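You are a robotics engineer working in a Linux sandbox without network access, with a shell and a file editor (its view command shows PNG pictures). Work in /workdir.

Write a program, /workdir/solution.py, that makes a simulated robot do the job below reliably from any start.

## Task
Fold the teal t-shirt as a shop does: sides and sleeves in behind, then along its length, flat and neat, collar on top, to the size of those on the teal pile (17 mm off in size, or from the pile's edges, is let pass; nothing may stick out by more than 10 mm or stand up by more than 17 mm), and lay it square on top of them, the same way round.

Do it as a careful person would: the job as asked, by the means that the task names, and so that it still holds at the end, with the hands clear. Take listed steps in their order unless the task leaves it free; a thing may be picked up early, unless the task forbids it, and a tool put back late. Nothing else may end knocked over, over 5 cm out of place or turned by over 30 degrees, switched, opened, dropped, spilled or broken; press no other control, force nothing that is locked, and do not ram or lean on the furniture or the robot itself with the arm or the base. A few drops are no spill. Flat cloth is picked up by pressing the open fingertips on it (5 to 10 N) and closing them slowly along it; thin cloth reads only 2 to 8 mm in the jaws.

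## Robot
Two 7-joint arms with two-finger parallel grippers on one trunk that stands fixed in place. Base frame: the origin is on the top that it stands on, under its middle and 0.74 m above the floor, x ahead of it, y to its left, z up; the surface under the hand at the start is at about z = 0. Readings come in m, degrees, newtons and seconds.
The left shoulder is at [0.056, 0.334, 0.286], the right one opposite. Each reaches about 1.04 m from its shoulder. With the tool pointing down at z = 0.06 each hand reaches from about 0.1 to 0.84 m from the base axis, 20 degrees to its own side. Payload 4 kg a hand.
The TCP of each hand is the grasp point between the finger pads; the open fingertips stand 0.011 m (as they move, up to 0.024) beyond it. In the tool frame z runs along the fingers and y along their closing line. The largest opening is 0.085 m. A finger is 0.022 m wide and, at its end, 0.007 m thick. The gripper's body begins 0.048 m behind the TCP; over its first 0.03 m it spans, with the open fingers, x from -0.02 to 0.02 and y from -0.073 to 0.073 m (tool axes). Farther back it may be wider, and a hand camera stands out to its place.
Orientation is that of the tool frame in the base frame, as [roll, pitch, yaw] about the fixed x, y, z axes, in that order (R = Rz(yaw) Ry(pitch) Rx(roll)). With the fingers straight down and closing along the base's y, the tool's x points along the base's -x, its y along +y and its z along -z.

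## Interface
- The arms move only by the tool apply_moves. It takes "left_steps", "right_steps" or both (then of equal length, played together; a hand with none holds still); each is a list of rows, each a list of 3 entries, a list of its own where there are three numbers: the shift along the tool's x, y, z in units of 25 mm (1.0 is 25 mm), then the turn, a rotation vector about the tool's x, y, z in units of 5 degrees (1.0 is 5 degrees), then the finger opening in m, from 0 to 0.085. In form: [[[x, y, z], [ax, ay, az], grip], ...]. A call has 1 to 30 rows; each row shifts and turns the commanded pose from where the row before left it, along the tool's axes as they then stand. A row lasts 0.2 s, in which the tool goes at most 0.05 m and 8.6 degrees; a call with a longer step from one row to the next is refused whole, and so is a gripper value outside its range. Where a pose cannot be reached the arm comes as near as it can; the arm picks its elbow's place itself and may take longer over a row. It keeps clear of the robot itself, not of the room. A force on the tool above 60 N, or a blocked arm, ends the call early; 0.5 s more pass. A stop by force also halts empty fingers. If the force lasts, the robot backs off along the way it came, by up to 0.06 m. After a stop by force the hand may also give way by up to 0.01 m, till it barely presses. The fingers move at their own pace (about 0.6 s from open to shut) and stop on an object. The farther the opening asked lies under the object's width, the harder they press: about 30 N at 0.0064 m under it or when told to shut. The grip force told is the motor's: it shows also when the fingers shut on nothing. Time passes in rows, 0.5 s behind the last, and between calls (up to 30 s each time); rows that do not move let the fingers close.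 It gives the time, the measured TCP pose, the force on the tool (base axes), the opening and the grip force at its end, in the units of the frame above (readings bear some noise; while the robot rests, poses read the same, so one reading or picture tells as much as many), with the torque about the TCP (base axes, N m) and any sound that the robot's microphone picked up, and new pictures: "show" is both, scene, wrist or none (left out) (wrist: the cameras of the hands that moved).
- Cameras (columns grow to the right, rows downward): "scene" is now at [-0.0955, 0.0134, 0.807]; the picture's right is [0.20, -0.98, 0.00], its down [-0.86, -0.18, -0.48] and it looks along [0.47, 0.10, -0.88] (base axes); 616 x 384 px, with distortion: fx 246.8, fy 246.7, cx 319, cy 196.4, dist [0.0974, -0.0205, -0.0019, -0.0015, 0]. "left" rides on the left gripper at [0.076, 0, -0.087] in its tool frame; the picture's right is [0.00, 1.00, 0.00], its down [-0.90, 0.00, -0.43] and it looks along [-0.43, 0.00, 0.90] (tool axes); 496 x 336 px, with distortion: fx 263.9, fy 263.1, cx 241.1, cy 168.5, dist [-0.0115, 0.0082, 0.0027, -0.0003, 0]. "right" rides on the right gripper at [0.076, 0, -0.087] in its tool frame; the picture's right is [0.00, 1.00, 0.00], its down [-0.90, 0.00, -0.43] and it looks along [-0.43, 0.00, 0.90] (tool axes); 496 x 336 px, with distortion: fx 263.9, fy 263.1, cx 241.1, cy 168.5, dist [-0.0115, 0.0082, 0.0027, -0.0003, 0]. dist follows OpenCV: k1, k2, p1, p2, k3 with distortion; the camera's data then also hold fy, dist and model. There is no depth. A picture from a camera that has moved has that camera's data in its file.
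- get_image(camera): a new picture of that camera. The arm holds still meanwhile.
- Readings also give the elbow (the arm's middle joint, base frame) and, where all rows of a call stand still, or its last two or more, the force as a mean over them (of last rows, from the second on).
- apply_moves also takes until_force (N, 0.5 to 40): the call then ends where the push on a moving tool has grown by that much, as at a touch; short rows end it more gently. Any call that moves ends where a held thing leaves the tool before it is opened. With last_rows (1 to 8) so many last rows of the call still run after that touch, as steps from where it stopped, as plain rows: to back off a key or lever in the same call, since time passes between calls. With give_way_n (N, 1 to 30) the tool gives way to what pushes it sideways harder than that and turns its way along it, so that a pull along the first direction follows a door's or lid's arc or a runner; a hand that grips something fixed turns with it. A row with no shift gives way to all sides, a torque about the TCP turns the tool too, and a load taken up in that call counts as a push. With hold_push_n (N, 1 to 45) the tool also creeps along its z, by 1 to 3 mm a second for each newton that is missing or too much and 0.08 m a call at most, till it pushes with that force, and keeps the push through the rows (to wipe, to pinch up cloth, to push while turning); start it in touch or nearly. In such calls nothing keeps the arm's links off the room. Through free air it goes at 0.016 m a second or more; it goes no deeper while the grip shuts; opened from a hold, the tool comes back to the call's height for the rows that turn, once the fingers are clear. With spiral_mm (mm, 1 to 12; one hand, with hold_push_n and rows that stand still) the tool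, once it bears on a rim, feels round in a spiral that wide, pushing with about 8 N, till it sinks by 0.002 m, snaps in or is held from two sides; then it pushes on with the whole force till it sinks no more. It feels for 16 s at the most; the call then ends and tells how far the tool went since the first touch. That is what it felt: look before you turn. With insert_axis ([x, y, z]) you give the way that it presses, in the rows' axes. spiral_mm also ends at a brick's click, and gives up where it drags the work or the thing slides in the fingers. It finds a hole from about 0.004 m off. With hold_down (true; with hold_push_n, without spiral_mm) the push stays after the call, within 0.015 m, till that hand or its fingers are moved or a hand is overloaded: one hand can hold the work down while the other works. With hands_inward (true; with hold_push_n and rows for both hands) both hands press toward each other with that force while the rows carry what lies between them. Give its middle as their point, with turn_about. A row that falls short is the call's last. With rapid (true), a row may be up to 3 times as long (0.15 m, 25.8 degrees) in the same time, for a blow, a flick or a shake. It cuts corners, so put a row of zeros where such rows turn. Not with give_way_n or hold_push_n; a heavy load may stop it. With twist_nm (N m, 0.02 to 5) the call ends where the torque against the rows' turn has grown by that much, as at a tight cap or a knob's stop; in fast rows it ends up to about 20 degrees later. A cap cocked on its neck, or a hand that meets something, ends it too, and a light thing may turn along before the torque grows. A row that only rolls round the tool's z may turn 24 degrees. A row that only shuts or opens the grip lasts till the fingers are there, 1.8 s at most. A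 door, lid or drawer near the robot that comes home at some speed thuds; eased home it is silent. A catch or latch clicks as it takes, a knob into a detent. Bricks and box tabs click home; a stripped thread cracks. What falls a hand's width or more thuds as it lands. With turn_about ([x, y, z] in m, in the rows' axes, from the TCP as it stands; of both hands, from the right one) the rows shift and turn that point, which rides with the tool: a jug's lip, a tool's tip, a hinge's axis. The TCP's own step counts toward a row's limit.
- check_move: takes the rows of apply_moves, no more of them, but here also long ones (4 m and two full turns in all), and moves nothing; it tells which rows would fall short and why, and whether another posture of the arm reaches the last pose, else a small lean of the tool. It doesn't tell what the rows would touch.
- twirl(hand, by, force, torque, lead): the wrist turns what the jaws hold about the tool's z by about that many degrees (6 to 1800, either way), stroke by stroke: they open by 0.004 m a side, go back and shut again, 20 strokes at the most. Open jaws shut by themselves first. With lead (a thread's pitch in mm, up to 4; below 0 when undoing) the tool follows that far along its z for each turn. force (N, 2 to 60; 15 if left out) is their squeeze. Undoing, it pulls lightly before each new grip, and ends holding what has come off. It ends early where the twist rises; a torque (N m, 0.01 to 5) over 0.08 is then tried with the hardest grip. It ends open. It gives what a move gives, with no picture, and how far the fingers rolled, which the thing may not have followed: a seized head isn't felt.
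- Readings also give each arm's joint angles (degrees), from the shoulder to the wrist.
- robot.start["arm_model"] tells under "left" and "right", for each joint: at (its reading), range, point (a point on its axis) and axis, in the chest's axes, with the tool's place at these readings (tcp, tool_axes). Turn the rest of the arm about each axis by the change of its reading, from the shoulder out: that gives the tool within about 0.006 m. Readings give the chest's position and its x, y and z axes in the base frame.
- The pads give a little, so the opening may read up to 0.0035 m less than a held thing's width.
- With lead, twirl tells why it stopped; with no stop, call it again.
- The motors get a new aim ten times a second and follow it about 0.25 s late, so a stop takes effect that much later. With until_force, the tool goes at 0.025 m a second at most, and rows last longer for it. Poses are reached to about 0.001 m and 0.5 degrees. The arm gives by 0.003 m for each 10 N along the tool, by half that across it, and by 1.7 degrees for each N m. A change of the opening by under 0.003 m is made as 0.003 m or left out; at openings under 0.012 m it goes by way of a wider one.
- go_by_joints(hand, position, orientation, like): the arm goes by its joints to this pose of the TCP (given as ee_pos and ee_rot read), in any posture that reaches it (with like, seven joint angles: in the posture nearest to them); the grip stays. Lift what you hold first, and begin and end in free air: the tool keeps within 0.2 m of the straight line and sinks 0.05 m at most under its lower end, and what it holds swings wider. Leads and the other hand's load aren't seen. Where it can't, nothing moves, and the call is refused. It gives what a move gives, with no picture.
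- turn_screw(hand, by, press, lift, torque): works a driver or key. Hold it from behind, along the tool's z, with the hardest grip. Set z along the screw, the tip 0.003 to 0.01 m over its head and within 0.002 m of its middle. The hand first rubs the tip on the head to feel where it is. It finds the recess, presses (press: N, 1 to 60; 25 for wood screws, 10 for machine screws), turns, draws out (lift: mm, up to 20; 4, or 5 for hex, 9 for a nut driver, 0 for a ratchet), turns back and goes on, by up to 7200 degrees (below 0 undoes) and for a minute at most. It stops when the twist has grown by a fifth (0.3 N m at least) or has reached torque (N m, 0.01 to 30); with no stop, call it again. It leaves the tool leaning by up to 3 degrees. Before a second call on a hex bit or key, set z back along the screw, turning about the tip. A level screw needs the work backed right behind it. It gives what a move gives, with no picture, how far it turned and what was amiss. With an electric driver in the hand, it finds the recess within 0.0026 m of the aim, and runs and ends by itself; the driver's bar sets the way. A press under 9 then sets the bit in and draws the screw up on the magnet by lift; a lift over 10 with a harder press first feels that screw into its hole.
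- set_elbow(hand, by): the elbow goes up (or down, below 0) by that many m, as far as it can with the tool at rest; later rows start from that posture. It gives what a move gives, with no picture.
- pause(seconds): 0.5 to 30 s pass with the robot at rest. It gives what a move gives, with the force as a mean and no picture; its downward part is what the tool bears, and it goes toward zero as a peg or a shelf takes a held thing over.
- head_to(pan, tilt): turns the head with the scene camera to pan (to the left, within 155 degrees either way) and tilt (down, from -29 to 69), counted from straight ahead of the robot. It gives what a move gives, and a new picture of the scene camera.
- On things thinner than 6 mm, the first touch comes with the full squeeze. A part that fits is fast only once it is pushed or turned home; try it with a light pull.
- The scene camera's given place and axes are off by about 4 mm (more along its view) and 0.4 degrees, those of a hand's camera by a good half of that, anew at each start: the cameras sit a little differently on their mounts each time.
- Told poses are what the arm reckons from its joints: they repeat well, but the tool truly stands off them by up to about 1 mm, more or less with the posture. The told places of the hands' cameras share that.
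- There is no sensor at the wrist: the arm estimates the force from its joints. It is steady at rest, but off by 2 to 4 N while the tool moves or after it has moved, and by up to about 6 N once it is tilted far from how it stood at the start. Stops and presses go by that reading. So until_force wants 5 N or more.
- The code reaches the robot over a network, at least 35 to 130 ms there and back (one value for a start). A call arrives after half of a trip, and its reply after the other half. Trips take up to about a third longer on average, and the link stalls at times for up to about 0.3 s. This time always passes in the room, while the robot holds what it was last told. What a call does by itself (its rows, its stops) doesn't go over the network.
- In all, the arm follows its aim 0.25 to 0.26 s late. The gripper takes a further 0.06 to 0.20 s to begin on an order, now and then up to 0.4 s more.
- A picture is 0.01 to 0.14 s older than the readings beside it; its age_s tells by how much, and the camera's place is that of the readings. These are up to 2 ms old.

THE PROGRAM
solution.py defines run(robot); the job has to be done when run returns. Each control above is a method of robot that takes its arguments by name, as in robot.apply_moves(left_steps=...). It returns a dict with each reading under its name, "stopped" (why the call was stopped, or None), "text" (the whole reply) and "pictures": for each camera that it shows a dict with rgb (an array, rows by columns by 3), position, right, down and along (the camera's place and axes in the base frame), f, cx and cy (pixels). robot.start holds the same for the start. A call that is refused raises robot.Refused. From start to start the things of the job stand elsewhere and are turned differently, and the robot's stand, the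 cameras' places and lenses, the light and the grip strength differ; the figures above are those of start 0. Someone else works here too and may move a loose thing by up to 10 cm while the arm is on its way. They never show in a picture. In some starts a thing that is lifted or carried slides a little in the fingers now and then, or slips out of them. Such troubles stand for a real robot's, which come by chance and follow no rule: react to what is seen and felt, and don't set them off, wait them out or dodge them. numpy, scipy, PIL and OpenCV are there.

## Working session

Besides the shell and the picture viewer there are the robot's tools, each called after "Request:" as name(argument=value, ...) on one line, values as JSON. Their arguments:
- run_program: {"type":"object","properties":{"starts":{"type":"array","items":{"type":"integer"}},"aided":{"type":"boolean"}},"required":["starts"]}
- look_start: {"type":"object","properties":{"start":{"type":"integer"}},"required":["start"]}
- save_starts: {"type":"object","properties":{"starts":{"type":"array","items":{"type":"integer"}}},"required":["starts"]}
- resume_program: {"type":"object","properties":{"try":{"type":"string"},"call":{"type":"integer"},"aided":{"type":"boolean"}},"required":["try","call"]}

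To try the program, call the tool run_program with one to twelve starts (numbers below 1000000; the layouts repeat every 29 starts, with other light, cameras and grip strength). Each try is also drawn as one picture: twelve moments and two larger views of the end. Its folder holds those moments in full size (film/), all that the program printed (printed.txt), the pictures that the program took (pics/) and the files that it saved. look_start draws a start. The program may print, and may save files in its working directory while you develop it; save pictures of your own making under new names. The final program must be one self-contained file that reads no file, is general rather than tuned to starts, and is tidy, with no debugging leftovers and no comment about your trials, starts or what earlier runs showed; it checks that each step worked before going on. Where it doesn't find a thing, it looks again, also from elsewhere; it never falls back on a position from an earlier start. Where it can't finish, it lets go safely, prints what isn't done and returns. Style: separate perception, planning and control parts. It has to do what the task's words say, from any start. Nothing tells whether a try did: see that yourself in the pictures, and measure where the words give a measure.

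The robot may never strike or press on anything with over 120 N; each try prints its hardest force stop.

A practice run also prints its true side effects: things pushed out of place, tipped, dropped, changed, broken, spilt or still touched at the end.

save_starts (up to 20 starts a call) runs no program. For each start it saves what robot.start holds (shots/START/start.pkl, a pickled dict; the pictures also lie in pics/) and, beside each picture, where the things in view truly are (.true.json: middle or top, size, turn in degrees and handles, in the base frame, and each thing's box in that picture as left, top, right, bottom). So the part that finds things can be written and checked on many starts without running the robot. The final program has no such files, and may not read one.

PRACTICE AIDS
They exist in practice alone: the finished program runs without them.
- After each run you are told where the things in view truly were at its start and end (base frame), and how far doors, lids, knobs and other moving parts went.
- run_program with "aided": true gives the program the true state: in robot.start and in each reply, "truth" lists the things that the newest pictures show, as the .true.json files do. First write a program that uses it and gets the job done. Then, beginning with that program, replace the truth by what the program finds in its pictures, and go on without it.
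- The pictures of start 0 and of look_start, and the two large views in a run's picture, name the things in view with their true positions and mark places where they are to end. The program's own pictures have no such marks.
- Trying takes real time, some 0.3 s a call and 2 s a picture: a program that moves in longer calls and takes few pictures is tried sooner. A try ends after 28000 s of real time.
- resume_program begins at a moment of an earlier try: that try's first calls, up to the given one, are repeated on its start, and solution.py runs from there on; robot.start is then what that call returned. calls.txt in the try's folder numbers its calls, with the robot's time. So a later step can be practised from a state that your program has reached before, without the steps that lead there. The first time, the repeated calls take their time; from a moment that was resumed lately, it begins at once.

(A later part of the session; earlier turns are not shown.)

```bash
cd /workdir && ls && cat build.sh && wc -l src/*.py && cat src/a_head.py src/b_perception.py
```

```text
build.sh
dev
pics
runs
shots
solution.py
src
src_v1
src_v2
start0
viz
#!/bin/bash
# build.sh [extra.py] : dev build ; build.sh final : tidy build
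cd /workdir
cat src/a_head.py src/b_perception.py src/c_planning.py src/d_control.py src/e_job.py > solution.py
if [ "$1" != final ]; then cat dev/hooks.py >> solution.py; [ -n "$1" ] && cat "$1" >> solution.py; fi
python3 -c "import ast;ast.parse(open('/workdir/solution.py').read())" && wc -l solution.py
   54 src/a_head.py
  242 src/b_perception.py
  236 src/c_planning.py
  129 src/d_control.py
  243 src/e_job.py
  904 total
"""Fold the teal t-shirt as a shop does and lay it on the teal pile.

The shirt stays face up throughout. Each fold is draped: both hands pinch the
fold line, lift it till the part beyond hangs free, and lay it back so that
this part ends up underneath. The lengthwise fold is draped straight onto the
pile.
"""
from collections import namedtuple
from contextlib import suppress

import cv2
import numpy as np
from scipy import ndimage
from scipy.spatial.transform import Rotation

HANDS = ("left", "right")
SIDE_OF = {"left": 1, "right": -1}
HAND_ON = {1: "left", -1: "right"}
TOLERANCE = 0.017                         # m that the size or an edge may be off
UP = np.array([0.0, 0.0, 1.0])


class Failure(Exception):
    """A step did not work; the text says what is wrong."""


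class Setback(Failure):
    """A step did not work, but can be tried again."""


def unit(vector):
    return vector / np.linalg.norm(vector)


def turn(axis, degrees):
    return Rotation.from_rotvec(np.radians(degrees) * unit(axis)).as_matrix()


class Frame:
    """Level axes on a shirt: s runs from the collar to the hem, t to the left."""

    def __init__(self, origin, heading):
        self.origin = np.array([origin[0], origin[1], 0.0])
        self.heading = heading
        self.along, self.across = turn(UP, heading).T[:2]

    def point(self, s, t, z=0.0):
        return self.origin + s * self.along + t * self.across + z * UP

    def coordinates(self, points):
        offset = np.asarray(points)[..., :2] - self.origin[:2]
        return offset @ self.along[:2], offset @ self.across[:2]


# --------------------------------------------------------------------------
# Perception
# --------------------------------------------------------------------------

CELL = 0.001                              # m per cell of a top view
VIEW_X, VIEW_Y = (-0.05, 0.95), (-0.75, 0.75)
TEAL_LEVEL = 0.16
FOLDED_AREA = (0.012, 0.062)              # m^2 that a folded shirt covers
SEARCH = 0.12                             # m around its old place that a thing is sought

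Patch = namedtuple("Patch", "outline hidden area centre disc lettering")


def project(picture, points):
    """Pixel columns and rows of base-frame points; far outside where unseen."""
    offset = points - np.asarray(picture["position"], np.float32)
    depth = offset @ np.asarray(picture["along"], np.float32)
    safe = np.maximum(depth, 0.01)
    x = offset @ np.asarray(picture["right"], np.float32) / safe
    y = offset @ np.asarray(picture["down"], np.float32) / safe
    k1, k2, p1, p2, k3 = (float(k) for k in picture.get("dist", [0] * 5))
    r2 = np.minimum(x * x + y * y, 4.0)
    gain = 1 + r2 * (k1 + r2 * (k2 + r2 * k3))
    column = picture["f"] * (x * gain + 2 * p1 * x * y + p2 * (r2 + 2 * x * x))
    row = picture.get("fy", picture["f"]) * (
        y * gain + p1 * (r2 + 2 * y * y) + 2 * p2 * x * y)
    unseen = (depth <= 0.01) | (r2 > 3.2)
    return (np.where(unseen, -1e4, column + picture["cx"]).astype(np.float32),
            np.where(unseen, -1e4, row + picture["cy"]).astype(np.float32))


def cells_to_base(cells):
    return np.asarray(cells, float) * CELL + (VIEW_X[0], VIEW_Y[0])


def base_to_cells(points):
    return (points[..., :2] - (VIEW_X[0], VIEW_Y[0])) / CELL


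def round_kernel(diameter):
    size = int(diameter / CELL) | 1
    return cv2.getStructuringElement(cv2.MORPH_ELLIPSE, (size, size))


def finger_mask(picture):
    """Pixels of a hand camera that its own open fingers may cover."""
    rows, columns = np.indices(picture["rgb"].shape[:2])
    x = (columns - picture["cx"]) / picture["f"]
    y = (rows - picture["cy"]) / picture["f"]
    return (np.abs(x) > 0.30) & (y > 0.10)


def teal_tint(rgb):
    red, green, blue = np.moveaxis(rgb, 2, 0)
    return (np.minimum(green, blue) - red) / (np.maximum(green, blue) + 10)


def without_colour_cast(rgb):
    """The picture with its pale parts, which are mostly the table, made grey."""
    brightest, dimmest = rgb.max(axis=2), rgb.min(axis=2)
    pale = ((teal_tint(rgb) < 0.14) & (dimmest > 0.72 * brightest)
            & (dimmest > 70) & (brightest < 250))
    if pale.sum() < 500:
        return rgb
    grey = np.median(rgb[pale], axis=0)
    return rgb * (grey.mean() / grey)


class TopView:
    """A picture redrawn on the level plane at a given height, sorted by colour."""

    def __init__(self, picture, height, on_hand=True):
        x, y = np.meshgrid(np.arange(*VIEW_X, CELL, dtype=np.float32),
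                           np.arange(*VIEW_Y, CELL, dtype=np.float32), indexing="ij")
        columns, rows = project(picture, np.dstack([x, y, np.full_like(x, height)]))
        rgb = cv2.GaussianBlur(np.asarray(picture["rgb"], np.float32), (0, 0), 0.6)
        clear = np.ones(rgb.shape[:2], np.uint8)
        if on_hand:
            clear[finger_mask(picture)] = 0
        self.seen = cv2.remap(clear, columns, rows, cv2.INTER_NEAREST) > 0
        self.rgb = cv2.remap(without_colour_cast(rgb), columns, rows, cv2.INTER_LINEAR)
        self.tint = teal_tint(self.rgb)
        self.teal = self.tint > TEAL_LEVEL

    def patches(self):
        """Teal things, largest first; things that merely touch are kept apart."""
        printed = ndimage.binary_fill_holes(self.teal).astype(np.uint8)
        cloth = cv2.morphologyEx(printed, cv2.MORPH_OPEN, round_kernel(0.005))
        cores, count = ndimage.label(cv2.erode(cloth, round_kernel(0.06)))
        if count == 0:
            return []
        distance, nearest = ndimage.distance_transform_edt(cores == 0, return_indices=True)
        owner = cores[tuple(nearest)] * (cloth > 0) * (distance < 0.08 / CELL)
        found = [self._describe(owner == label) for label in range(1, count + 1)]
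        return sorted(found, key=lambda patch: -patch.area)

    def contradiction(self, earlier, about):
        """Area near a point that shows cloth where there was none, or none where it was."""
        band = round_kernel(0.028)
        cloth_allowed = cv2.dilate((earlier.teal | ~earlier.seen).astype(np.uint8), band) > 0
        cloth_due = cv2.erode(earlier.teal.astype(np.uint8), band) > 0
        green = self.rgb[..., 1]
        bare = ~self.teal & (green > 0.5 * np.median(green[self.seen]))
        wrong = self.seen & ((self.teal & ~cloth_allowed) | (bare & cloth_due))
        wrong = cv2.morphologyEx(wrong.astype(np.uint8), cv2.MORPH_OPEN, round_kernel(0.005))
        distances = np.linalg.norm(cells_to_base(np.argwhere(wrong)) - about[:2], axis=1)
        return (distances < 0.16).sum() * CELL ** 2

    def locate(self, earlier, frame):
        """Find again the print of a folded shirt that lay about a frame: (likeness, frame)."""
        pattern = earlier._print_area(frame, 0.0)
        matches = []
        for degrees in range(-30, 31, 2):
            turned = Frame(frame.origin, frame.heading + degrees)
            likeness = cv2.matchTemplate(self._print_area(turned, SEARCH), pattern,
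                                         cv2.TM_CCOEFF_NORMED)
            s, t = np.multiply(np.unravel_index(likeness.argmax(), likeness.shape),
                               2 * CELL) - SEARCH
            matches.append((likeness.max(), Frame(turned.point(s, t), turned.heading)))
        return max(matches, key=lambda match: match[0])

    def _print_area(self, frame, margin):
        s, t = np.meshgrid(np.arange(-0.03 - margin, 0.13 + margin, 2 * CELL),
                           np.arange(-0.11 - margin, 0.11 + margin, 2 * CELL), indexing="ij")
        cells = base_to_cells(frame.point(s[..., None], t[..., None])).astype(np.float32)
        return cv2.remap(self.tint, cells[..., 1], cells[..., 0], cv2.INTER_LINEAR)

    def _describe(self, mask):
        mask = ndimage.binary_fill_holes(
            cv2.morphologyEx(mask.astype(np.uint8), cv2.MORPH_CLOSE, round_kernel(0.03)))
        contours, _ = cv2.findContours(mask.astype(np.uint8), cv2.RETR_EXTERNAL,
                                       cv2.CHAIN_APPROX_NONE)
        rim = max(contours, key=len)[:, 0, ::-1]
        well_seen = cv2.erode(self.seen.astype(np.uint8), round_kernel(0.007)) > 0
        in_sight = well_seen[tuple(rim.T)]
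        disc = self._disc(mask)
        return Patch(outline=cells_to_base(rim[in_sight]),
                     hidden=cells_to_base(rim[~in_sight]),
                     area=mask.sum() * CELL ** 2,
                     centre=self._middle(mask),
                     disc=self._middle(disc),
                     lettering=self._middle(self._lettering(mask, disc)))

    def _disc(self, mask):
        """The disc printed on the chest: the widest island of another colour."""
        islands = cv2.morphologyEx((mask & ~self.teal).astype(np.uint8), cv2.MORPH_OPEN,
                                   round_kernel(0.04))
        labels, count = ndimage.label(islands)
        if count == 0:
            return None
        return labels == 1 + np.argmax(np.bincount(labels.ravel())[1:])

    def _lettering(self, mask, disc):
        """The white word that is printed next to the disc, on its hem side."""
        if disc is None:
            return None
        from_disc = cv2.distanceTransform((~disc).astype(np.uint8), cv2.DIST_L2, 3) * CELL
        inner = cv2.erode(mask.astype(np.uint8), round_kernel(0.012)) > 0
        white = (inner & (from_disc > 0.009) & (from_disc < 0.075)
                 & (self.tint < 0.55 * np.median(self.tint[mask & self.teal])))
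        return white if white.sum() * CELL ** 2 > 0.0002 else None

    @staticmethod
    def _middle(mask):
        return None if mask is None else cells_to_base(np.argwhere(mask).mean(axis=0))


def pick_patch(patches, folded, near=None):
    """The folded or the spread shirt among the patches, nearest to a place; or None."""
    low, high = FOLDED_AREA if folded else (FOLDED_AREA[1] * 0.9, np.inf)
    fitting = [patch for patch in patches if low < patch.area < high]
    if near is not None:
        fitting.sort(key=lambda patch: np.linalg.norm(patch.centre - near[:2]))
    return fitting[0] if fitting else None


def fit_line(x, y, tolerance=0.003):
    """Slope and offset of the straight line that most of the points follow."""
    if len(x) < 20 or np.ptp(x) < 0.03:
        raise Failure("an edge of the shirt is out of sight")
    best = None
    for slope in np.arange(-0.3, 0.3, 0.01):
        offsets = np.sort(y - slope * x)
        support = np.searchsorted(offsets, offsets + 2 * tolerance) - np.arange(len(x))
        if best is None or support.max() > best[0]:
            best = support.max(), slope, offsets[support.argmax()] + tolerance
    near = np.abs(y - best[1] * x - best[2]) <= tolerance * 1.5
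    return np.polyfit(x[near], y[near], 1)


class Shape:
    """Outline of a shirt, flat or folded, in axes through its printed disc."""

    def __init__(self, patch):
        if patch.disc is None or patch.lettering is None:
            raise Failure("the print on the shirt's front is not in sight")
        self.patch = patch
        way = patch.lettering - patch.disc
        self._set_frame(np.degrees(np.arctan2(way[1], way[0])))
        for _ in range(2):
            self._set_frame(self.frame.heading + self._heading_error())
        if (np.abs(self.frame.coordinates(patch.hidden)[1]) < 0.085).any():
            raise Failure("an end of the shirt is out of sight")

    def _set_frame(self, heading):
        self.frame = Frame(self.patch.disc, heading)
        self.s, self.t = self.frame.coordinates(self.patch.outline)
        middle = np.abs(self.t) < 0.07
        if not (middle & (self.s < 0)).any() or not (middle & (self.s > 0)).any():
            raise Failure("an end of the shirt is out of sight")
        self.collar = np.percentile(self.s[middle & (self.s < 0)], 2)
        self.end = np.median(self.s[(np.abs(self.t) < 0.06) & (self.s > 0)])
        self.length = self.end - self.collar

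    def _heading_error(self):
        full_length = self.length > 0.35
        start = self.collar + (0.22 if full_length else 0.04)
        slopes = [self.side_line(side, start, self.end - 0.025)[0] for side in (1, -1)]
        one_is_askew = full_length and np.ptp(slopes) > 0.12
        return np.degrees(np.arctan(min(slopes, key=abs) if one_is_askew else np.mean(slopes)))

    def side_line(self, side, start, stop):
        """The left (+1) or right (-1) edge between two values of s, as t(s)."""
        chosen = (side * self.t > 0.03) & (self.s > start) & (self.s < stop)
        return fit_line(self.s[chosen], self.t[chosen])

    def half_width(self, side, s, span=0.02):
        """How far the cloth reaches to one side about a value of s; nan if unseen."""
        chosen = (side * self.t > 0.03) & (np.abs(self.s - s) < span)
        return np.percentile(side * self.t[chosen], 75) if chosen.sum() > 8 else np.nan

    def width(self, s, span=0.02):
        return self.half_width(1, s, span) + self.half_width(-1, s, span)

    def middle(self):
        """Axes through the middle of the outline."""
        s = (self.collar + self.end) / 2
        left, right = (self.half_width(side, s, self.length / 3) for side in (1, -1))
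        t = np.nan_to_num((left - right) / 2)
        return Frame(self.frame.point(s, t), self.frame.heading)
```

```bash
cd /workdir && cat src/c_planning.py src/d_control.py
```

```text
# --------------------------------------------------------------------------
# Planning
# --------------------------------------------------------------------------

OPEN, SHUT = 0.085, 0.0
FINGER_WIDTH, FINGER_THICKNESS = 0.022, 0.007
CAMERA_MOUNT = np.array([0.076, 0.0, -0.087])
FINGERS_DOWN = np.diag([-1.0, 1.0, -1.0])
SHORTEST_STRETCH, LONGEST_STRETCH = 0.375, 0.955      # shares of the arm's length

PINCH_OPENING = 0.06                      # wide enough to gather every layer
HOVER = 0.10

SIDE_AT_SHOULDER, SIDE_AT_HEM = 0.05, 0.02    # pinches, m from the shirt's ends
SIDE_GATHER = 0.028                       # the pinch moves inward: the body stays put
SIDE_DRAG = 0.008                         # pulls the front taut at the end
SPREAD, SHOULDER_SPREAD = 0.009, 0.008    # the folded sides open this far in the air
# (inward, up) for the pinch: the sleeve hangs free, and a finished fold stays down.
FIRST_SWING = [(0.095, 0.095), (0.19, 0.19), (0.16, 0.16)]
SECOND_SWING = [(0.0675, 0.0925), (0.135, 0.185), (0.155, 0.16)]

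MIDDLE_INSET = 0.052                      # pinches, m from the strip's edges
MIDDLE_ALLOWANCE = 0.003                  # cloth taken up by the bend of the fold
HANDS_APART = 45                          # degrees between two hands side by side
LAY_SHORT = 0.031                         # the gathered ridge unrolls this far
LAY_PITCH = 20                            # degrees that the wrists lead the fingertips

PAT_PITCH, PAT_INSET = 0.028, 0.013
TUCK_PITCH, TUCK_SLACK = 0.0235, 0.004
TUCK_DEPTH = 0.014                        # pushed cloth springs back this far

Pose = namedtuple("Pose", "position rotation opening")
Pile = namedtuple("Pile", "frame length width top")
Drape = namedtuple("Drape", "hover touch drift carry lay release put_back")


def fingertip_length(opening):
    """How far the fingertips stand beyond the TCP; they swing forward as they shut."""
    return np.sqrt(0.057 ** 2 - (opening / 2 - 0.0053) ** 2) - 0.0328


def pointing_down(yaw):
    """Fingers down; at yaw 180 they close along y and the camera is on the far side."""
    return turn(UP, yaw) @ FINGERS_DOWN


def fingertips_at(point, rotation, opening):
    """The pose with the fingertips over a point and their lowest corner level with it."""
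    corner = FINGER_WIDTH / 2 * abs(rotation[2, 0])
    return Pose(point - fingertip_length(opening) * rotation[:, 2] + corner * UP,
                rotation, opening)


def raised(pose, by):
    return pose._replace(position=pose.position + by * UP)


def rest_pose(hand, yaw=180.0):
    return Pose(np.array([0.42, SIDE_OF[hand] * 0.33, 0.26]), pointing_down(yaw), OPEN)


class Reach:
    """What an arm can reach, judged by the distance from its shoulder to its wrist."""

    def __init__(self, start, hand):
        model = start["arm_model"][hand]
        joints = np.asarray(model["point"], float)
        self.shoulder = (np.asarray(start["chest position"])
                         + joints[1] @ np.asarray(start["chest axes"]))
        self.hand_length = np.linalg.norm(np.asarray(model["tcp"]) - joints[5])
        self.arm_length = (np.linalg.norm(joints[3] - joints[1])
                           + np.linalg.norm(joints[5] - joints[3]))

    def stretch(self, pose):
        wrist = pose.position - self.hand_length * pose.rotation[:, 2]
        return np.linalg.norm(wrist - self.shoulder) / self.arm_length

    def leaned(self, point, rotation, opening, axis=None):
        """The fingertips at a point, the hand leaned just enough to keep it in reach."""
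        toward = np.cross(-rotation[:, 2], self.shoulder - point)
        axis = toward if axis is None else axis * np.sign(axis @ toward)
        if self.stretch(fingertips_at(point, rotation, opening)) < SHORTEST_STRETCH:
            axis = -axis
        for degrees in range(0, 52, 2):
            pose = fingertips_at(point, turn(axis, degrees) @ rotation, opening)
            if SHORTEST_STRETCH <= self.stretch(pose) <= LONGEST_STRETCH:
                break
        return pose


def look_pose(reach, frame, far_edge, height):
    """The hand camera over a thing, with the thing's far edge near the picture's top."""
    for tilt in range(0, 32, 2):
        rotation = pointing_down(frame.heading + 180) @ turn(np.array([0, 1.0, 0]), tilt)
        camera = frame.point(far_edge - height * np.tan(np.radians(tilt)), 0, height)
        pose = Pose(camera - rotation @ CAMERA_MOUNT, rotation, OPEN)
        if reach.stretch(pose) <= 0.87:
            break
    return pose


def side_fold_line(shape, side, width, second):
    """Where one side is to be folded, as (s, half width) at the shoulder and at the hem."""
    line = []
    for s, spread in ((shape.collar + SIDE_AT_SHOULDER, SPREAD + SHOULDER_SPREAD),
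                      (shape.end - SIDE_AT_HEM, SPREAD)):
        half = (width - spread) / 2
        if second:
            missing = half - shape.half_width(-side, s, 0.015)
            half += np.clip(np.nan_to_num(missing), -0.016, 0.016)
        line.append((s, half))
    return line


def plan_side_fold(reach, point, frame, side, second):
    """One hand's part in draping a side of the shirt underneath."""
    outward = side * frame.across
    grip = reach.leaned(point, pointing_down(frame.heading + 180), PINCH_OPENING,
                        axis=frame.across).rotation

    def at(out, up, opening=SHUT):
        return reach.leaned(point + (out - SIDE_GATHER) * outward + up * UP, grip, opening)

    swing = SECOND_SWING if second else FIRST_SWING
    inward, up = swing[-1]
    return Drape(hover=[at(SIDE_GATHER, HOVER, OPEN)],
                 touch=[at(SIDE_GATHER, HOVER / 2, PINCH_OPENING),
                        fingertips_at(point + 0.004 * UP, grip, PINCH_OPENING)],
                 drift=-SIDE_GATHER * outward,
                 carry=[at(-a, b) for a, b in swing[:-1]],
                 lay=[at(-inward, up), at(-inward / 2, up / 2 + 0.006), at(0, 0.012),
                      at(SIDE_DRAG, 0.012)],
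                 release=[at(SIDE_DRAG, 0.012, 0.025), at(0.05, 0.018, 0.025),
                          at(0.05, 0.18, 0.025)],
                 put_back=[at(SIDE_GATHER, 0.012)])


def overhang(shape, side, line):
    """How far the cloth reaches beyond the line that a side was to be folded on."""
    places = np.linspace(shape.collar + 0.04, shape.end - 0.02, 12)
    beyond = [shape.half_width(side, s) - np.interp(s, *np.transpose(line)) for s in places]
    return np.nanmax(beyond + [0.0])


def side_by_side(frame, side, lean, pitch=0.0):
    """Fingers that close along the shirt, the wrist leaned out to its own side."""
    return (turn(frame.across, pitch) @ turn(frame.along, -side * lean)
            @ pointing_down(frame.heading + 90))


def share_leans(reaches, shape, pile):
    """The arm far from the pile leans as much as it can; this helps it reach over there."""
    point = shape.frame.point(shape.collar + pile.length, 0.035, 0.02)
    for lean in range(HANDS_APART, 0, -3):
        pose = fingertips_at(point, side_by_side(shape.frame, 1, lean), SHUT)
        if reaches["left"].stretch(pose) >= SHORTEST_STRETCH:
            break
    return {"left": lean, "right": HANDS_APART - lean}


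def plan_length_fold(reach, shape, pile, side, lean):
    """One hand's part in lifting the strip by its middle and draping it onto the pile."""
    fold = shape.collar + pile.length + MIDDLE_ALLOWANCE
    left, right = (shape.half_width(k, fold, 0.03) for k in (1, -1))
    offset = side * ((left + right) / 2 - MIDDLE_INSET)
    point = shape.frame.point(fold, (left - right) / 2 + offset)
    hang = max(shape.end - fold, fold - shape.collar)
    run = hang - 0.015

    def on_table(up, opening=SHUT, ahead=0.0):
        return fingertips_at(point + up * UP + ahead * shape.frame.along,
                             side_by_side(shape.frame, side, lean), opening)

    def on_pile(back, up, opening=SHUT, pitch=LAY_PITCH, aside=0.0):
        place = pile.frame.point(pile.length / 2 - LAY_SHORT - back, offset + aside,
                                 pile.top + up)
        return reach.leaned(place, side_by_side(pile.frame, side, lean, pitch), opening)

    return Drape(hover=[on_table(HOVER, OPEN)],
                 touch=[on_table(HOVER / 2, PINCH_OPENING), on_table(0.004, PINCH_OPENING)],
                 drift=np.zeros(3),
                 carry=[on_table(hang + 0.04), on_pile(run, hang + 0.02, pitch=0, aside=0.07)],
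                 lay=[on_pile(run, hang + 0.01), on_pile(run, run - 0.005),
                      on_pile(run / 2 + 0.012, run / 2 + 0.008), on_pile(0.025, 0.02),
                      on_pile(0, 0.02)],
                 release=[on_pile(0, 0.02, 0.03), on_pile(-0.03, 0.04, 0.03),
                          on_pile(-0.03, 0.16, 0.03, pitch=0)],
                 put_back=[on_table(0.02, ahead=PINCH_OPENING / 2)])


def plan_patting(reach, stack, pile):
    """Poses on the folded edges and the chest, left and right in turn so the pulls cancel."""
    sides = [(s, side * (stack.half_width(side, s, 0.012) - PAT_INSET))
             for s in np.arange(stack.collar + 0.06, stack.end - 0.02, PAT_PITCH)
             for side in (1, -1)]
    middle = stack.frame.coordinates(stack.middle().origin)[1]
    end = [(stack.end - PAT_INSET, middle + side * t)
           for t in (0.06, 0.036, 0.012) for side in (1, -1)]
    chest = [(s, middle + t) for s in (0.02, -0.01, -0.04) for t in (0.045, 0.01)]
    points = [stack.frame.point(s, t) for s, t in sides + end + chest if np.isfinite(t)]
    limits = np.array([pile.length, pile.width]) / 2 - 0.012
    on_pile = np.clip(np.transpose(pile.frame.coordinates(points)), -limits, limits)
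    upright = pointing_down(pile.frame.heading + 180)
    return [reach.leaned(pile.frame.point(s, t, pile.top), upright, SHUT) for s, t in on_pile]


def plan_tucks(reach, stack, pile):
    """Ways for the shut fingers to push in what reaches beyond the pile's sides."""
    s, t = pile.frame.coordinates(stack.patch.outline)
    upright = pointing_down(pile.frame.heading + 180)
    ways = []
    for side in (1, -1):
        for place in np.arange(pile.length / 2 - 0.022, -pile.length / 2 + 0.01, -TUCK_PITCH):
            edge = np.max(side * t[np.abs(s - place) < TUCK_PITCH / 2], initial=0.0)
            if edge > pile.width / 2 + TUCK_SLACK:
                start, end = edge + 0.02, pile.width / 2 + FINGER_THICKNESS - TUCK_DEPTH
                ways.append([reach.leaned(pile.frame.point(place, side * out, pile.top + up),
                                          upright, SHUT)
                             for out, up in ((start, 0.06), (start, 0.002), (end, 0.002),
                                             (start, 0.002), (start, 0.06))])
    return ways


def stack_faults(stack, pile):
    """What is wrong with the shirt on the pile, in words."""
    s, t = pile.frame.coordinates(stack.patch.outline)
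    edges = np.array([[-s.min(), s.max()], [-t.min(), t.max()]])
    errors = edges - np.array([[pile.length], [pile.width]]) / 2
    faults = []
    if np.abs(errors.sum(axis=1)).max() > TOLERANCE:
        faults.append("the shirt measures {:.0f} x {:.0f} mm".format(*1000 * edges.sum(axis=1)))
    if np.abs(errors).max() > TOLERANCE:
        faults.append(f"an edge lies {1000 * np.abs(errors).max():.0f} mm off the pile's")
    return faults


# --------------------------------------------------------------------------
# Control
# --------------------------------------------------------------------------

ROWS_PER_CALL = 30
HELD_GAP = 0.0012                         # m between the jaws with cloth in them
ELBOW_OUT = [-45, 35, -80, 95, 35, 80, -40]


def rows_between(start, poses):
    """Rows for apply_moves: each one a step in the axes of the pose before it."""
    rows = []
    for before, pose in zip([start] + poses, poses):
        shift = before.rotation.T @ (pose.position - before.position)
        twist = Rotation.from_matrix(before.rotation.T @ pose.rotation).as_rotvec(degrees=True)
        rows.append([(shift / 0.025).tolist(), (twist / 5).tolist(), float(pose.opening)])
    return rows


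def subdivide(starts, ways, step, degrees=8.0):
    """Cut the hands' ways into rows, so that they pass their waypoints together."""
    paths = {hand: [] for hand in ways}
    here = dict(starts)
    for waypoints in zip(*ways.values()):
        goals = dict(zip(ways, waypoints))
        twists = {hand: Rotation.from_matrix(here[hand].rotation.T @ goal.rotation).as_rotvec()
                  for hand, goal in goals.items()}
        count = int(np.ceil(max(
            max(np.linalg.norm(goal.position - here[hand].position) / step,
                np.degrees(np.linalg.norm(twists[hand])) / degrees, 1e-3)
            for hand, goal in goals.items())))
        for hand, goal in goals.items():
            start = here[hand]
            paths[hand] += [
                Pose(start.position + share * (goal.position - start.position),
                     start.rotation @ Rotation.from_rotvec(share * twists[hand]).as_matrix(),
                     goal.opening)
                for share in np.arange(1, count + 1) / count]
        here = goals
    return paths


class Arms:
    """Moves the two hands and checks that they went where they were told."""

    def __init__(self, robot):
        self.robot = robot
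        self.reading = robot.start
        self.opening = dict.fromkeys(HANDS, OPEN)
        self.reach = {hand: Reach(robot.start, hand) for hand in HANDS}

    def pose(self, hand):
        rotation = Rotation.from_euler("xyz", self.reading[hand + "_ee_rot"], degrees=True)
        return Pose(np.array(self.reading[hand + "_ee_pos"], float), rotation.as_matrix(),
                    self.opening[hand])

    def holds(self, hand):
        return self.opening[hand] == SHUT and self.reading[hand + "_finger_gap"] > HELD_GAP

    def fingertip_height(self, hand):
        pose = self.pose(hand)
        return pose.position[2] + fingertip_length(pose.opening) * pose.rotation[2, 2]

    def picture(self, camera):
        return self.robot.get_image(camera=camera)["pictures"][camera]

    def follow(self, ways, step=0.04, carrying=False):
        """Take the hands through their waypoints; ways maps a hand to a list of poses."""
        starts = {hand: self.pose(hand) for hand in ways}
        paths = subdivide(starts, ways, step)
        rows = {hand: rows_between(starts[hand], path) for hand, path in paths.items()}
        total = len(next(iter(rows.values())))
        for first in range(0, total, ROWS_PER_CALL):
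            last = min(first + ROWS_PER_CALL, total)
            self.reading = self.robot.apply_moves(
                **{hand + "_steps": rows[hand][first:last] for hand in rows})
            for hand, path in paths.items():
                self.opening[hand] = path[last - 1].opening
            if carrying and not all(self.holds(hand) for hand in ways):
                raise Setback("the cloth slipped out of the fingers")
            if self.reading["stopped"]:
                raise Failure(f"a move was stopped: {self.reading['stopped']}")
            for hand, path in paths.items():
                if np.linalg.norm(self.pose(hand).position - path[last - 1].position) > 0.02:
                    raise Failure(f"the {hand} hand could not reach its place")

    def pinch(self, drifts, push):
        """Press the open fingertips on the cloth and close them slowly along it.

        Each hand moves by its drift meanwhile, and draws back as its fingers grow longer.
        """
        steps = {}
        for hand, drift in drifts.items():
            opening = self.opening[hand]
            gaps = np.array([opening] * 4 + [*np.arange(opening - 0.005, 0.011, -0.005)]
                            + [SHUT] * 3)
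            shifts = np.outer(-np.diff(gaps) / opening, self.pose(hand).rotation.T @ drift)
            shifts[:, 2] += 2.5e-5 - np.diff(fingertip_length(gaps))
            steps[hand + "_steps"] = [[(shift / 0.025).tolist(), [0.0] * 3, float(gap)]
                                      for shift, gap in zip(shifts, gaps[1:])]
            self.opening[hand] = SHUT
        self.reading = self.robot.apply_moves(hold_push_n=push, **steps)
        return all(self.holds(hand) for hand in drifts)

    def press(self, hand, depth, force):
        """Lower a hand slowly, by depth at the most; tells whether it met that force."""
        pose = self.pose(hand)
        count = int(np.ceil(depth / 0.005))
        way = [raised(pose, -depth * (k + 1) / count) for k in range(count)]
        self.reading = self.robot.apply_moves(until_force=force,
                                              **{hand + "_steps": rows_between(pose, way)})
        return bool(self.reading["stopped"])

    def open_and_raise(self, hands):
        """Let go where the hands are and take them straight up, clear of the cloth."""
        ways = {}
        for hand in hands:
            pose = self.pose(hand)
            pose = pose._replace(opening=max(pose.opening, 0.03))
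            ways[hand] = [pose] * 3 + [raised(pose, max(0.0, 0.2 - pose.position[2]))]
        self.follow(ways)

    def swing_to(self, hand, pose, like=ELBOW_OUT):
        """Go to a pose in free air by the joints, with the elbow out to the side."""
        angles = Rotation.from_matrix(pose.rotation).as_euler("xyz", degrees=True)
        self.reading = self.robot.go_by_joints(
            hand=hand, position=pose.position.tolist(), orientation=angles.tolist(), like=like)
```

```bash
cd /workdir && cat src/e_job.py; cat dev/x.py
```

```text
# --------------------------------------------------------------------------
# The job
# --------------------------------------------------------------------------

ATTEMPTS, TUCK_ROUNDS = 4, 2
HEAD_TURNS = [(0, 60), (-35, 55), (35, 55), (0, 40)]      # pan, tilt
CLOTH_HEIGHT = 0.004
PILE_HEIGHT_GUESS = 0.035
EDGE_BELOW_TOP = 0.011                    # m from a folded shirt's top to its outline
ROUNDED_EDGES = 0.008                     # m of a folded shirt's size that the outline misses
PINCH_PUSH, PAT_PUSH, TOUCH_PUSH = 8.0, 10.0, 6.0
MOVED_AREA = 0.0016                       # m^2 of changed picture that mean a move
MOVED_DISTANCE, MOVED_ANGLE = 0.014, 5.0
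OVERHANG_LIMIT = 0.018


class Job:
    """The steps of the job. The right hand's camera measures both the shirt and the
    pile, so that its own error drops out when the one is laid on the other."""

    def __init__(self, robot):
        self.robot = robot
        self.arms = Arms(robot)
        self.shirt = self.shirt_view = None
        self.pile = self.pile_view = None
        self.plans = {}
        self.seen_unmoved = False

    # Looking

    def survey(self, folded, picture=None):
        """Rough place of the pile or the shirt; the head turns till it sees it."""
        for pan, tilt in [(None, None)] * (picture is not None) + HEAD_TURNS:
            if pan is not None:
                picture = self.robot.head_to(pan=pan, tilt=tilt)["pictures"]["scene"]
            patch = pick_patch(TopView(picture, 0.01, on_hand=False).patches(), folded)
            if patch is not None:
                return Frame(patch.centre, 0.0)
        raise Failure(f"the teal {'pile' if folded else 'shirt'} is nowhere in sight")

    def observe(self, frame, folded, level):
        """The view and the shape of the pile or the shirt, expected about a frame's origin."""
        far_edge = 0.13 if folded else 0.235
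        for attempt in range(ATTEMPTS):
            pose = look_pose(self.arms.reach["right"], frame, far_edge, 0.42 + 0.03 * attempt)
            self.arms.follow({"right": [pose]})
            view = TopView(self.arms.picture("right"), level)
            patch = pick_patch(view.patches(), folded, near=frame.origin)
            try:
                if patch is None:
                    raise Failure("the cloth is not where it was")
                if folded and len(patch.hidden):
                    raise Failure("a part of the pile is out of sight")
                return view, Shape(patch)
            except Failure as failure:
                reason = failure
            if patch is None or attempt == 1:
                self.rest("right")
                frame = self.survey(folded)
            else:
                frame = Frame(patch.centre, frame.heading)
        raise reason

    def look_at_shirt(self, frame=None):
        self.shirt_view, self.shirt = self.observe(frame or self.shirt.middle(), False,
                                                   CLOTH_HEIGHT)

    def look_at_pile(self, frame, top):
        self.pile_view, shape = self.observe(frame, True, top - EDGE_BELOW_TOP)
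        width = shape.width((shape.collar + shape.end) / 2, shape.length / 3)
        self.pile = Pile(shape.middle(), shape.length + ROUNDED_EDGES, width + ROUNDED_EDGES, top)

    def look_at_stack(self):
        return self.observe(self.pile.frame, True, self.pile.top + 0.012)[1]

    def measure_pile(self, frame):
        """The pile's height by touch, and its place and size by sight."""
        self.look_at_pile(frame, PILE_HEIGHT_GUESS)
        for _ in range(ATTEMPTS):
            frame = self.pile.frame
            above = self.arms.reach["right"].leaned(frame.point(0, 0, 0.14),
                                                    pointing_down(frame.heading + 180), SHUT)
            self.arms.follow({"right": [above]})
            touched = self.arms.press("right", 0.13, TOUCH_PUSH)
            top = self.arms.fingertip_height("right") + 0.001
            self.arms.follow({"right": [above]})
            self.look_at_pile(frame, top if touched else PILE_HEIGHT_GUESS)
            if touched and np.linalg.norm(self.pile.frame.origin - frame.origin) < 0.03:
                return
        raise Failure("the pile's top could not be felt")

    def check_shirt_unmoved(self):
        """From just above the cloth: does it still lie as it was seen?"""
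        for hand in HANDS:
            view = TopView(self.arms.picture(hand), CLOTH_HEIGHT)
            if view.contradiction(self.shirt_view, self.arms.pose(hand).position) > MOVED_AREA:
                raise Setback("the shirt has been moved")

    def follow_pile(self):
        """With the shirt in the hands: find the pile again, in case it has been moved."""
        old = self.pile.frame
        views = [TopView(self.arms.picture(hand), self.pile.top - EDGE_BELOW_TOP)
                 for hand in HANDS]
        likeness, new = max((view.locate(self.pile_view, old) for view in views),
                            key=lambda match: match[0])
        if likeness < 0.5:
            raise Failure("the pile is no longer in sight")
        if (np.linalg.norm(new.origin - old.origin) > MOVED_DISTANCE
                or abs(new.heading - old.heading) > MOVED_ANGLE):
            self.pile = self.pile._replace(frame=new)

    # Handling

    def stage(self, name):
        return {hand: getattr(plan, name) for hand, plan in self.plans.items()}

    def rest(self, *hands):
        for hand in hands:
            self.arms.follow({hand: [rest_pose(hand)]})

    def lift(self):
        self.arms.follow(self.stage("hover"))
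        if not self.seen_unmoved:
            self.check_shirt_unmoved()
        self.arms.follow(self.stage("touch"))
        if not self.arms.pinch(self.stage("drift"), PINCH_PUSH):
            raise Setback("the fingers did not catch the cloth")
        self.arms.follow(self.stage("carry"), step=0.03, carrying=True)

    def lay(self):
        self.arms.follow(self.stage("lay"), step=0.022, carrying=True)
        self.arms.follow(self.stage("release"), step=0.022)

    def let_go(self):
        """Put held cloth back on the table, open the hands and take them away."""
        if any(self.arms.holds(hand) for hand in self.plans):
            with suppress(Failure, self.robot.Refused):
                self.arms.follow(self.stage("put_back"), step=0.022)
        hands = list(self.plans or HANDS)
        self.plans = {}
        with suppress(Failure, self.robot.Refused):
            self.arms.open_and_raise(hands)
            self.rest(*hands)

    # Steps

    def get_ready(self):
        first_picture = self.robot.start["pictures"]["scene"]
        for hand in HANDS:
            try:
                self.arms.swing_to(hand, rest_pose(hand))
            except self.robot.Refused:
                self.rest(hand)
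        self.measure_pile(self.survey(True, first_picture))
        self.look_at_shirt(self.survey(False, first_picture))

    def fold_side(self, side, second):
        at_shoulder, at_hem = HAND_ON[-side], HAND_ON[side]
        frame = self.shirt.frame
        line = side_fold_line(self.shirt, side, self.pile.width, second)
        self.plans = {hand: plan_side_fold(self.arms.reach[hand], frame.point(s, side * half),
                                           frame, side, second)
                      for hand, (s, half) in zip((at_shoulder, at_hem), line)}
        self.rest("right")
        self.arms.follow({at_hem: self.plans[at_hem].hover})
        self.lift()
        self.lay()
        self.rest(at_shoulder, at_hem)
        self.look_at_shirt()
        if overhang(self.shirt, side, line) > OVERHANG_LIMIT:
            raise Setback("cloth still reaches beyond the fold")

    def fold_onto_pile(self):
        self.look_at_pile(self.pile.frame, self.pile.top)
        self.rest("right")
        leans = share_leans(self.arms.reach, self.shirt, self.pile)

        def plan():
            return {hand: plan_length_fold(self.arms.reach[hand], self.shirt, self.pile,
                                           SIDE_OF[hand], leans[hand]) for hand in HANDS}

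        self.plans = plan()
        self.lift()
        self.follow_pile()
        self.plans = plan()
        self.lay()
        self.plans = {}
        self.arms.follow({"left": [rest_pose("left", 90)]})

    def pat_down(self):
        """Flatten the folds with light presses of the shut fingertips."""
        back_up = []
        for pose in plan_patting(self.arms.reach["right"], self.look_at_stack(), self.pile):
            self.arms.follow({"right": back_up + [raised(pose, 0.055), raised(pose, 0.024)]})
            self.arms.press("right", 0.025, PAT_PUSH)
            back_up = [raised(pose, 0.055)]
        self.arms.follow({"right": [raised(back_up[0], HOVER)]})

    def square_up(self):
        """Push in what reaches beyond the pile's sides, then measure the result."""
        stack = self.look_at_stack()
        for _ in range(TUCK_ROUNDS):
            ways = plan_tucks(self.arms.reach["right"], stack, self.pile)
            if not ways:
                break
            for way in ways:
                self.arms.follow({"right": way[:1]})
                self.arms.follow({"right": way[1:]}, step=0.015)
            stack = self.look_at_stack()
        faults = stack_faults(stack, self.pile)
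        if faults:
            raise Failure("; ".join(faults))

    def persist(self, step):
        """Do a step; after a setback let go, look at the shirt and do it again."""
        self.seen_unmoved = False
        for _ in range(ATTEMPTS - 1):
            try:
                return step()
            except Setback:
                self.let_go()
                before = self.shirt.frame.origin
                self.look_at_shirt()
                self.seen_unmoved = np.linalg.norm(self.shirt.frame.origin - before) < 0.005
        return step()


def run(robot):
    job = Job(robot)
    steps = [("find the pile and the shirt", job.get_ready),
             ("fold the left side in", lambda: job.fold_side(1, second=False)),
             ("fold the right side in", lambda: job.fold_side(-1, second=True)),
             ("fold the shirt onto the pile", job.fold_onto_pile),
             ("flatten it", job.pat_down),
             ("square it with the pile", job.square_up)]
    for index, (_, step) in enumerate(steps):
        try:
            job.persist(step)
        except (Failure, robot.Refused) as failure:
            job.let_go()
            print(f"Not done ({failure}):", ", ".join(name for name, _ in steps[index:]))
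            return
    print("The shirt lies folded on the pile.")
_after(TopView,'locate',lambda v,r:L('NOTE locate %.2f'%r[0],r[1].origin.round(3),round(r[1].heading,1)))
_o=overhang
def overhang(*a):
    r=_o(*a); L('NOTE overhang %.0f'%(r*1e3)); return r
_after(Job,'let_go',lambda j,r:P('LET GO'))
```

```bash
cd /workdir && cat dev/hooks.py; cat dev/tloc2.py; cat dev/stacks.py; cat dev/faults.py; cat dev/lg.sh; ls runs | tail -30
```

```text
# ======== DEV HOOKS ========
import time as _time, traceback as _tb, pickle as _pk
_T0=_time.time()
_LOG=open('log.txt','w')
def L(*a):
    print(*a,file=_LOG,flush=True)
def P(*a):
    print(*a); L(*a)
def _wrap_robot(robot):
    class W:
        n=0
        def __getattr__(s,k):
            v=getattr(robot,k)
            if k in('apply_moves','go_by_joints','set_elbow','pause','check_move','get_image','head_to'):
                def f(**kw):
                    r=v(**kw); W.n+=1
                    caller=[x.name for x in _tb.extract_stack()[:-1] if 'solution' in x.filename and x.name not in('run','do','f','g','_run','<lambda>')]
                    if 'left_ee_pos' in r:
                        L(f"#{W.n} [{_time.time()-_T0:.0f}] t={r['t']:.1f} {k} {'/'.join(caller)} stop={r['stopped']}")
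                        for h in HANDS:
                            if h+'_steps' in kw or kw.get('hand')==h:
                                L(f"     {h[0]} p={r[h+'_ee_pos']} F={r[h+'_ft_force']} gap={r[h+'_finger_gap']} j={[round(x) for x in r[h+'_joint angles']]}")
                    else: L(f"#{W.n} {k} {'/'.join(caller)} {r['text'][:300] if k=='check_move' else ''}")
                    for t in r.get('truth') or []:
                        if isinstance(t,dict) and t.get('name')=='teal t-shirt' and r.get('pictures'): _STATE['truth']=t; L('     TRUE',t)
                    if k!='check_move':
                        ex=[l for l in r['text'].split('\n') if l.strip() and not l.startswith(('left_','right_','chest','head','t:','truth','left joints','right joints'))]
                        if ex and k!='get_image': L('     TEXT',[e[:200] for e in ex])
                    return r
                return f
            return v
    return W()
def _desc(sh):
    ss=[sh.collar+x for x in(0.04,0.1,0.16,0.22,0.3,0.37,0.43) if sh.collar+x<sh.end]
    return 'disc %s hd %.1f col %.0f len %.0f L %s R %s'%((sh.frame.origin[:2]*1000).round().astype(int).tolist(),sh.frame.heading,sh.collar*1000,sh.length*1000,*[' '.join('%.0f'%(1000*sh.half_width(k,s,0.012)) for s in ss) for k in(1,-1)])
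def _after(cls,name,fn):
    o=getattr(cls,name)
    def g(self,*a,**k):
        r=o(self,*a,**k); fn(self,r); return r
    setattr(cls,name,g)
_STATE={}
def _pile(j,r):
    p=j.pile; _STATE['pile']=(p.frame.origin,p.frame.heading,p.length,p.width,p.top); _pk.dump(_STATE,open('state.pkl','wb'))
    L('PILE',p.frame.origin.round(4),'%.1f %.3f x %.3f top %.3f'%(p.frame.heading,p.length,p.width,p.top))
def _stack(j,sh):
    s,t=j.pile.frame.coordinates(sh.patch.outline); d=j.pile.frame.coordinates(sh.frame.origin)
    P('STACK s %.0f..%.0f t %.0f..%.0f disc %.0f %.0f dh %.1f | %s'%(s.min()*1e3,s.max()*1e3,t.min()*1e3,t.max()*1e3,d[0]*1e3,d[1]*1e3,sh.frame.heading-j.pile.frame.heading,_desc(sh)))
    t=_STATE.get('truth')
    if t:
        s_,t_=j.pile.frame.coordinates(t['corners']); P('  top %.0f corners'%(t['top_z']*1e3),[(int(a*1e3),int(b*1e3)) for a,b in zip(s_,t_)])
_after(Job,'look_at_pile',_pile)
_after(Job,'look_at_shirt',lambda j,r:L('SHIRT',_desc(j.shirt),'top',_STATE.get('truth',{}).get('top_z'),'corners',[int(x*1e3) for x in j.shirt.frame.coordinates(_STATE['truth']['own_corners'])[1]] if 'truth' in _STATE else ''))
_after(TopView,'contradiction',lambda v,r:L('NOTE contra %.1f'%(r*1e4)))
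_after(Job,'look_at_stack',_stack)
_run=run
def run(robot):
    if '_VARY' in globals():
        o=_VARY(int(abs(robot.start['left_ee_pos'][0])*1e4)); globals().update(o); P('VARY',o)
    try: _run(_wrap_robot(robot))
    except Exception: P(_tb.format_exc()[-900:])
def _hook_apex():
    o=Job.lay
    def g(j,plans):
        if j.arms.pose('right').position[2]>0.26:
            for c in('scene','left','right'): j.arms.picture(c)
        o(j,plans)
    Job.lay=g
import sys; sys.path.insert(0,'/workdir/dev')
from common import *
import glob,re
exec(''.join(open('/workdir/src/'+f).read() for f in('a_head.py','b_perception.py')))
for run in sorted(glob.glob('/workdir/runs/029_*'))[::2]+sorted(glob.glob('/workdir/runs/032_*')):
    if run[-2:] in('79','80','75'): continue
    calls=re.findall(r'^#(\d+) (?:get_image|head_to|.* head_to) (\S+)',open(run+'/log.txt').read(),re.M); out=[]; fs=[f for f in sorted(glob.glob(run+'/pics/*.png')) if not os.path.basename(f).startswith('000')]
    last=None
    for (k,c),f in zip(calls,fs):
        p=loadpic(f)
        if 'look_at_shirt' in c:
            try: E=TopView(p,0.004); sh=Shape(pick_patch(E.patches(),False)); last=p
            except Exception: pass
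        elif 'unmoved' in c:
            V=TopView(p,0.004); sc,F=V.locate(E,sh.frame); o='%.2f/%.0f'%(sc,1e3*np.linalg.norm(F.origin-sh.frame.origin))
            if 'onto_pile' in c:
                o='['+o
                o=o.split(' ')[0]+']'
            out.append(o)
    print(run[-11:],' '.join(out[:10]))
import sys; sys.path.insert(0,'/workdir/dev')
from stages import *
ims=[]
for run in sorted(glob.glob(f'/workdir/runs/{sys.argv[1]}_*'),key=lambda r:int(r.split('start')[-1])):
    try: pl,sh=truth_pile(run)
    except Exception: continue
    f=[f for f in sorted(glob.glob(run+'/pics/*_right.png'))][-1]
    im=cv2.resize(pileview(loadpic(f),pl['centre'],pl['yaw'],0.058),(330,330),interpolation=cv2.INTER_AREA)
    tx=open(run+'/printed.txt').read(); m=re.search(r'VARY (.*)',tx)
    cv2.putText(im,run.split('/')[-1]+' '+(' '.join(str(v) for v in ast.literal_eval(m.group(1)).values()) if m else ''),(3,14),0,0.45,(255,255,0),1); ims.append(im)
n=4 if len(ims)>6 else 3
while len(ims)%n: ims.append(ims[0]*0)
save('/workdir/viz/a.png',np.vstack([np.hstack(ims[i:i+n]) for i in range(0,len(ims),n)]))
def _inject(robot):
    c=[t for t in robot.start['truth'] if t['name']=='teal t-shirt'][0]['centre']
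    key=min(_FAULTS,key=lambda k:np.hypot(k[0]-c[0],k[1]-c[1]))
    if np.hypot(key[0]-c[0],key[1]-c[1])>0.0025: return
    name=_FAULTS[key]; P('FAULT',name); n={}
    def count(k): n[k]=n.get(k,0)+1; return n[k]
    def inside(f): return any(x.name==f for x in _tb.extract_stack())
    op=Arms.picture
    def picture(a,cam):
        p=op(a,cam)
        if 'moved' in name:
            if inside('look_at_shirt') and count('s') in(1,4): p=dict(p,position=np.array(p['position'])+([0.0,0.05,0] if n['s']==1 else [0.045,0,0]))
            if inside('look_at_pile') and inside('fold_onto_pile'): p=dict(p,position=np.array(p['position'])+[0.04,0.04,0])
        return p
    Arms.picture=picture
    oi=Arms.pinch
    def pinch(a,*x):
        r=oi(a,*x); k=count('p')
        return False if ('pinch1' in name and k==1) or ('pinch3' in name and k==3) else r
    Arms.pinch=pinch
    of=Arms.follow
    def follow(a,ways,step=0.04,carrying=False):
        if carrying and 'slip' in name and count('c')==int(name[-1]):
            h=list(ways)[0 if 'sh' in name else 1]; of(a,{k:w[:1] for k,w in ways.items()},step)
            of(a,{h:[a.pose(h)._replace(opening=0.03)]*4}); of(a,{h:[a.pose(h)._replace(opening=0.0)]*4}); raise Setback('slip')
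        return of(a,ways,step,carrying)
    Arms.follow=follow
    if 'refold' in name:
        oo=overhang
        globals()['overhang']=lambda *a:(oo(*a),0.03)[count('o')==2]
_run0=_run
def _run(robot):
    _inject(robot); _run0(robot)
#!/bin/bash
# lg.sh RUNNO : short log
for d in $(ls -d /workdir/runs/$1_* | sort -t t -k3 -n); do echo "== $(basename $d)"; grep -hE "^(SHIRT|PILE|STACK|VARY|NOTE|  top|Not done|Trace)|stop=[^N]" $d/log.txt | cut -c1-${2:-170}; done
028_start44
028_start48
028_start49
028_start55
028_start56
028_start57
029_start59
029_start60
029_start61
029_start63
029_start64
029_start66
029_start68
029_start69
029_start70
029_start71
029_start72
029_start85
030_start70
031_start72
032_start61
032_start69
032_start74
032_start75
032_start76
032_start79
032_start80
032_start81
032_start82
032_start83
```

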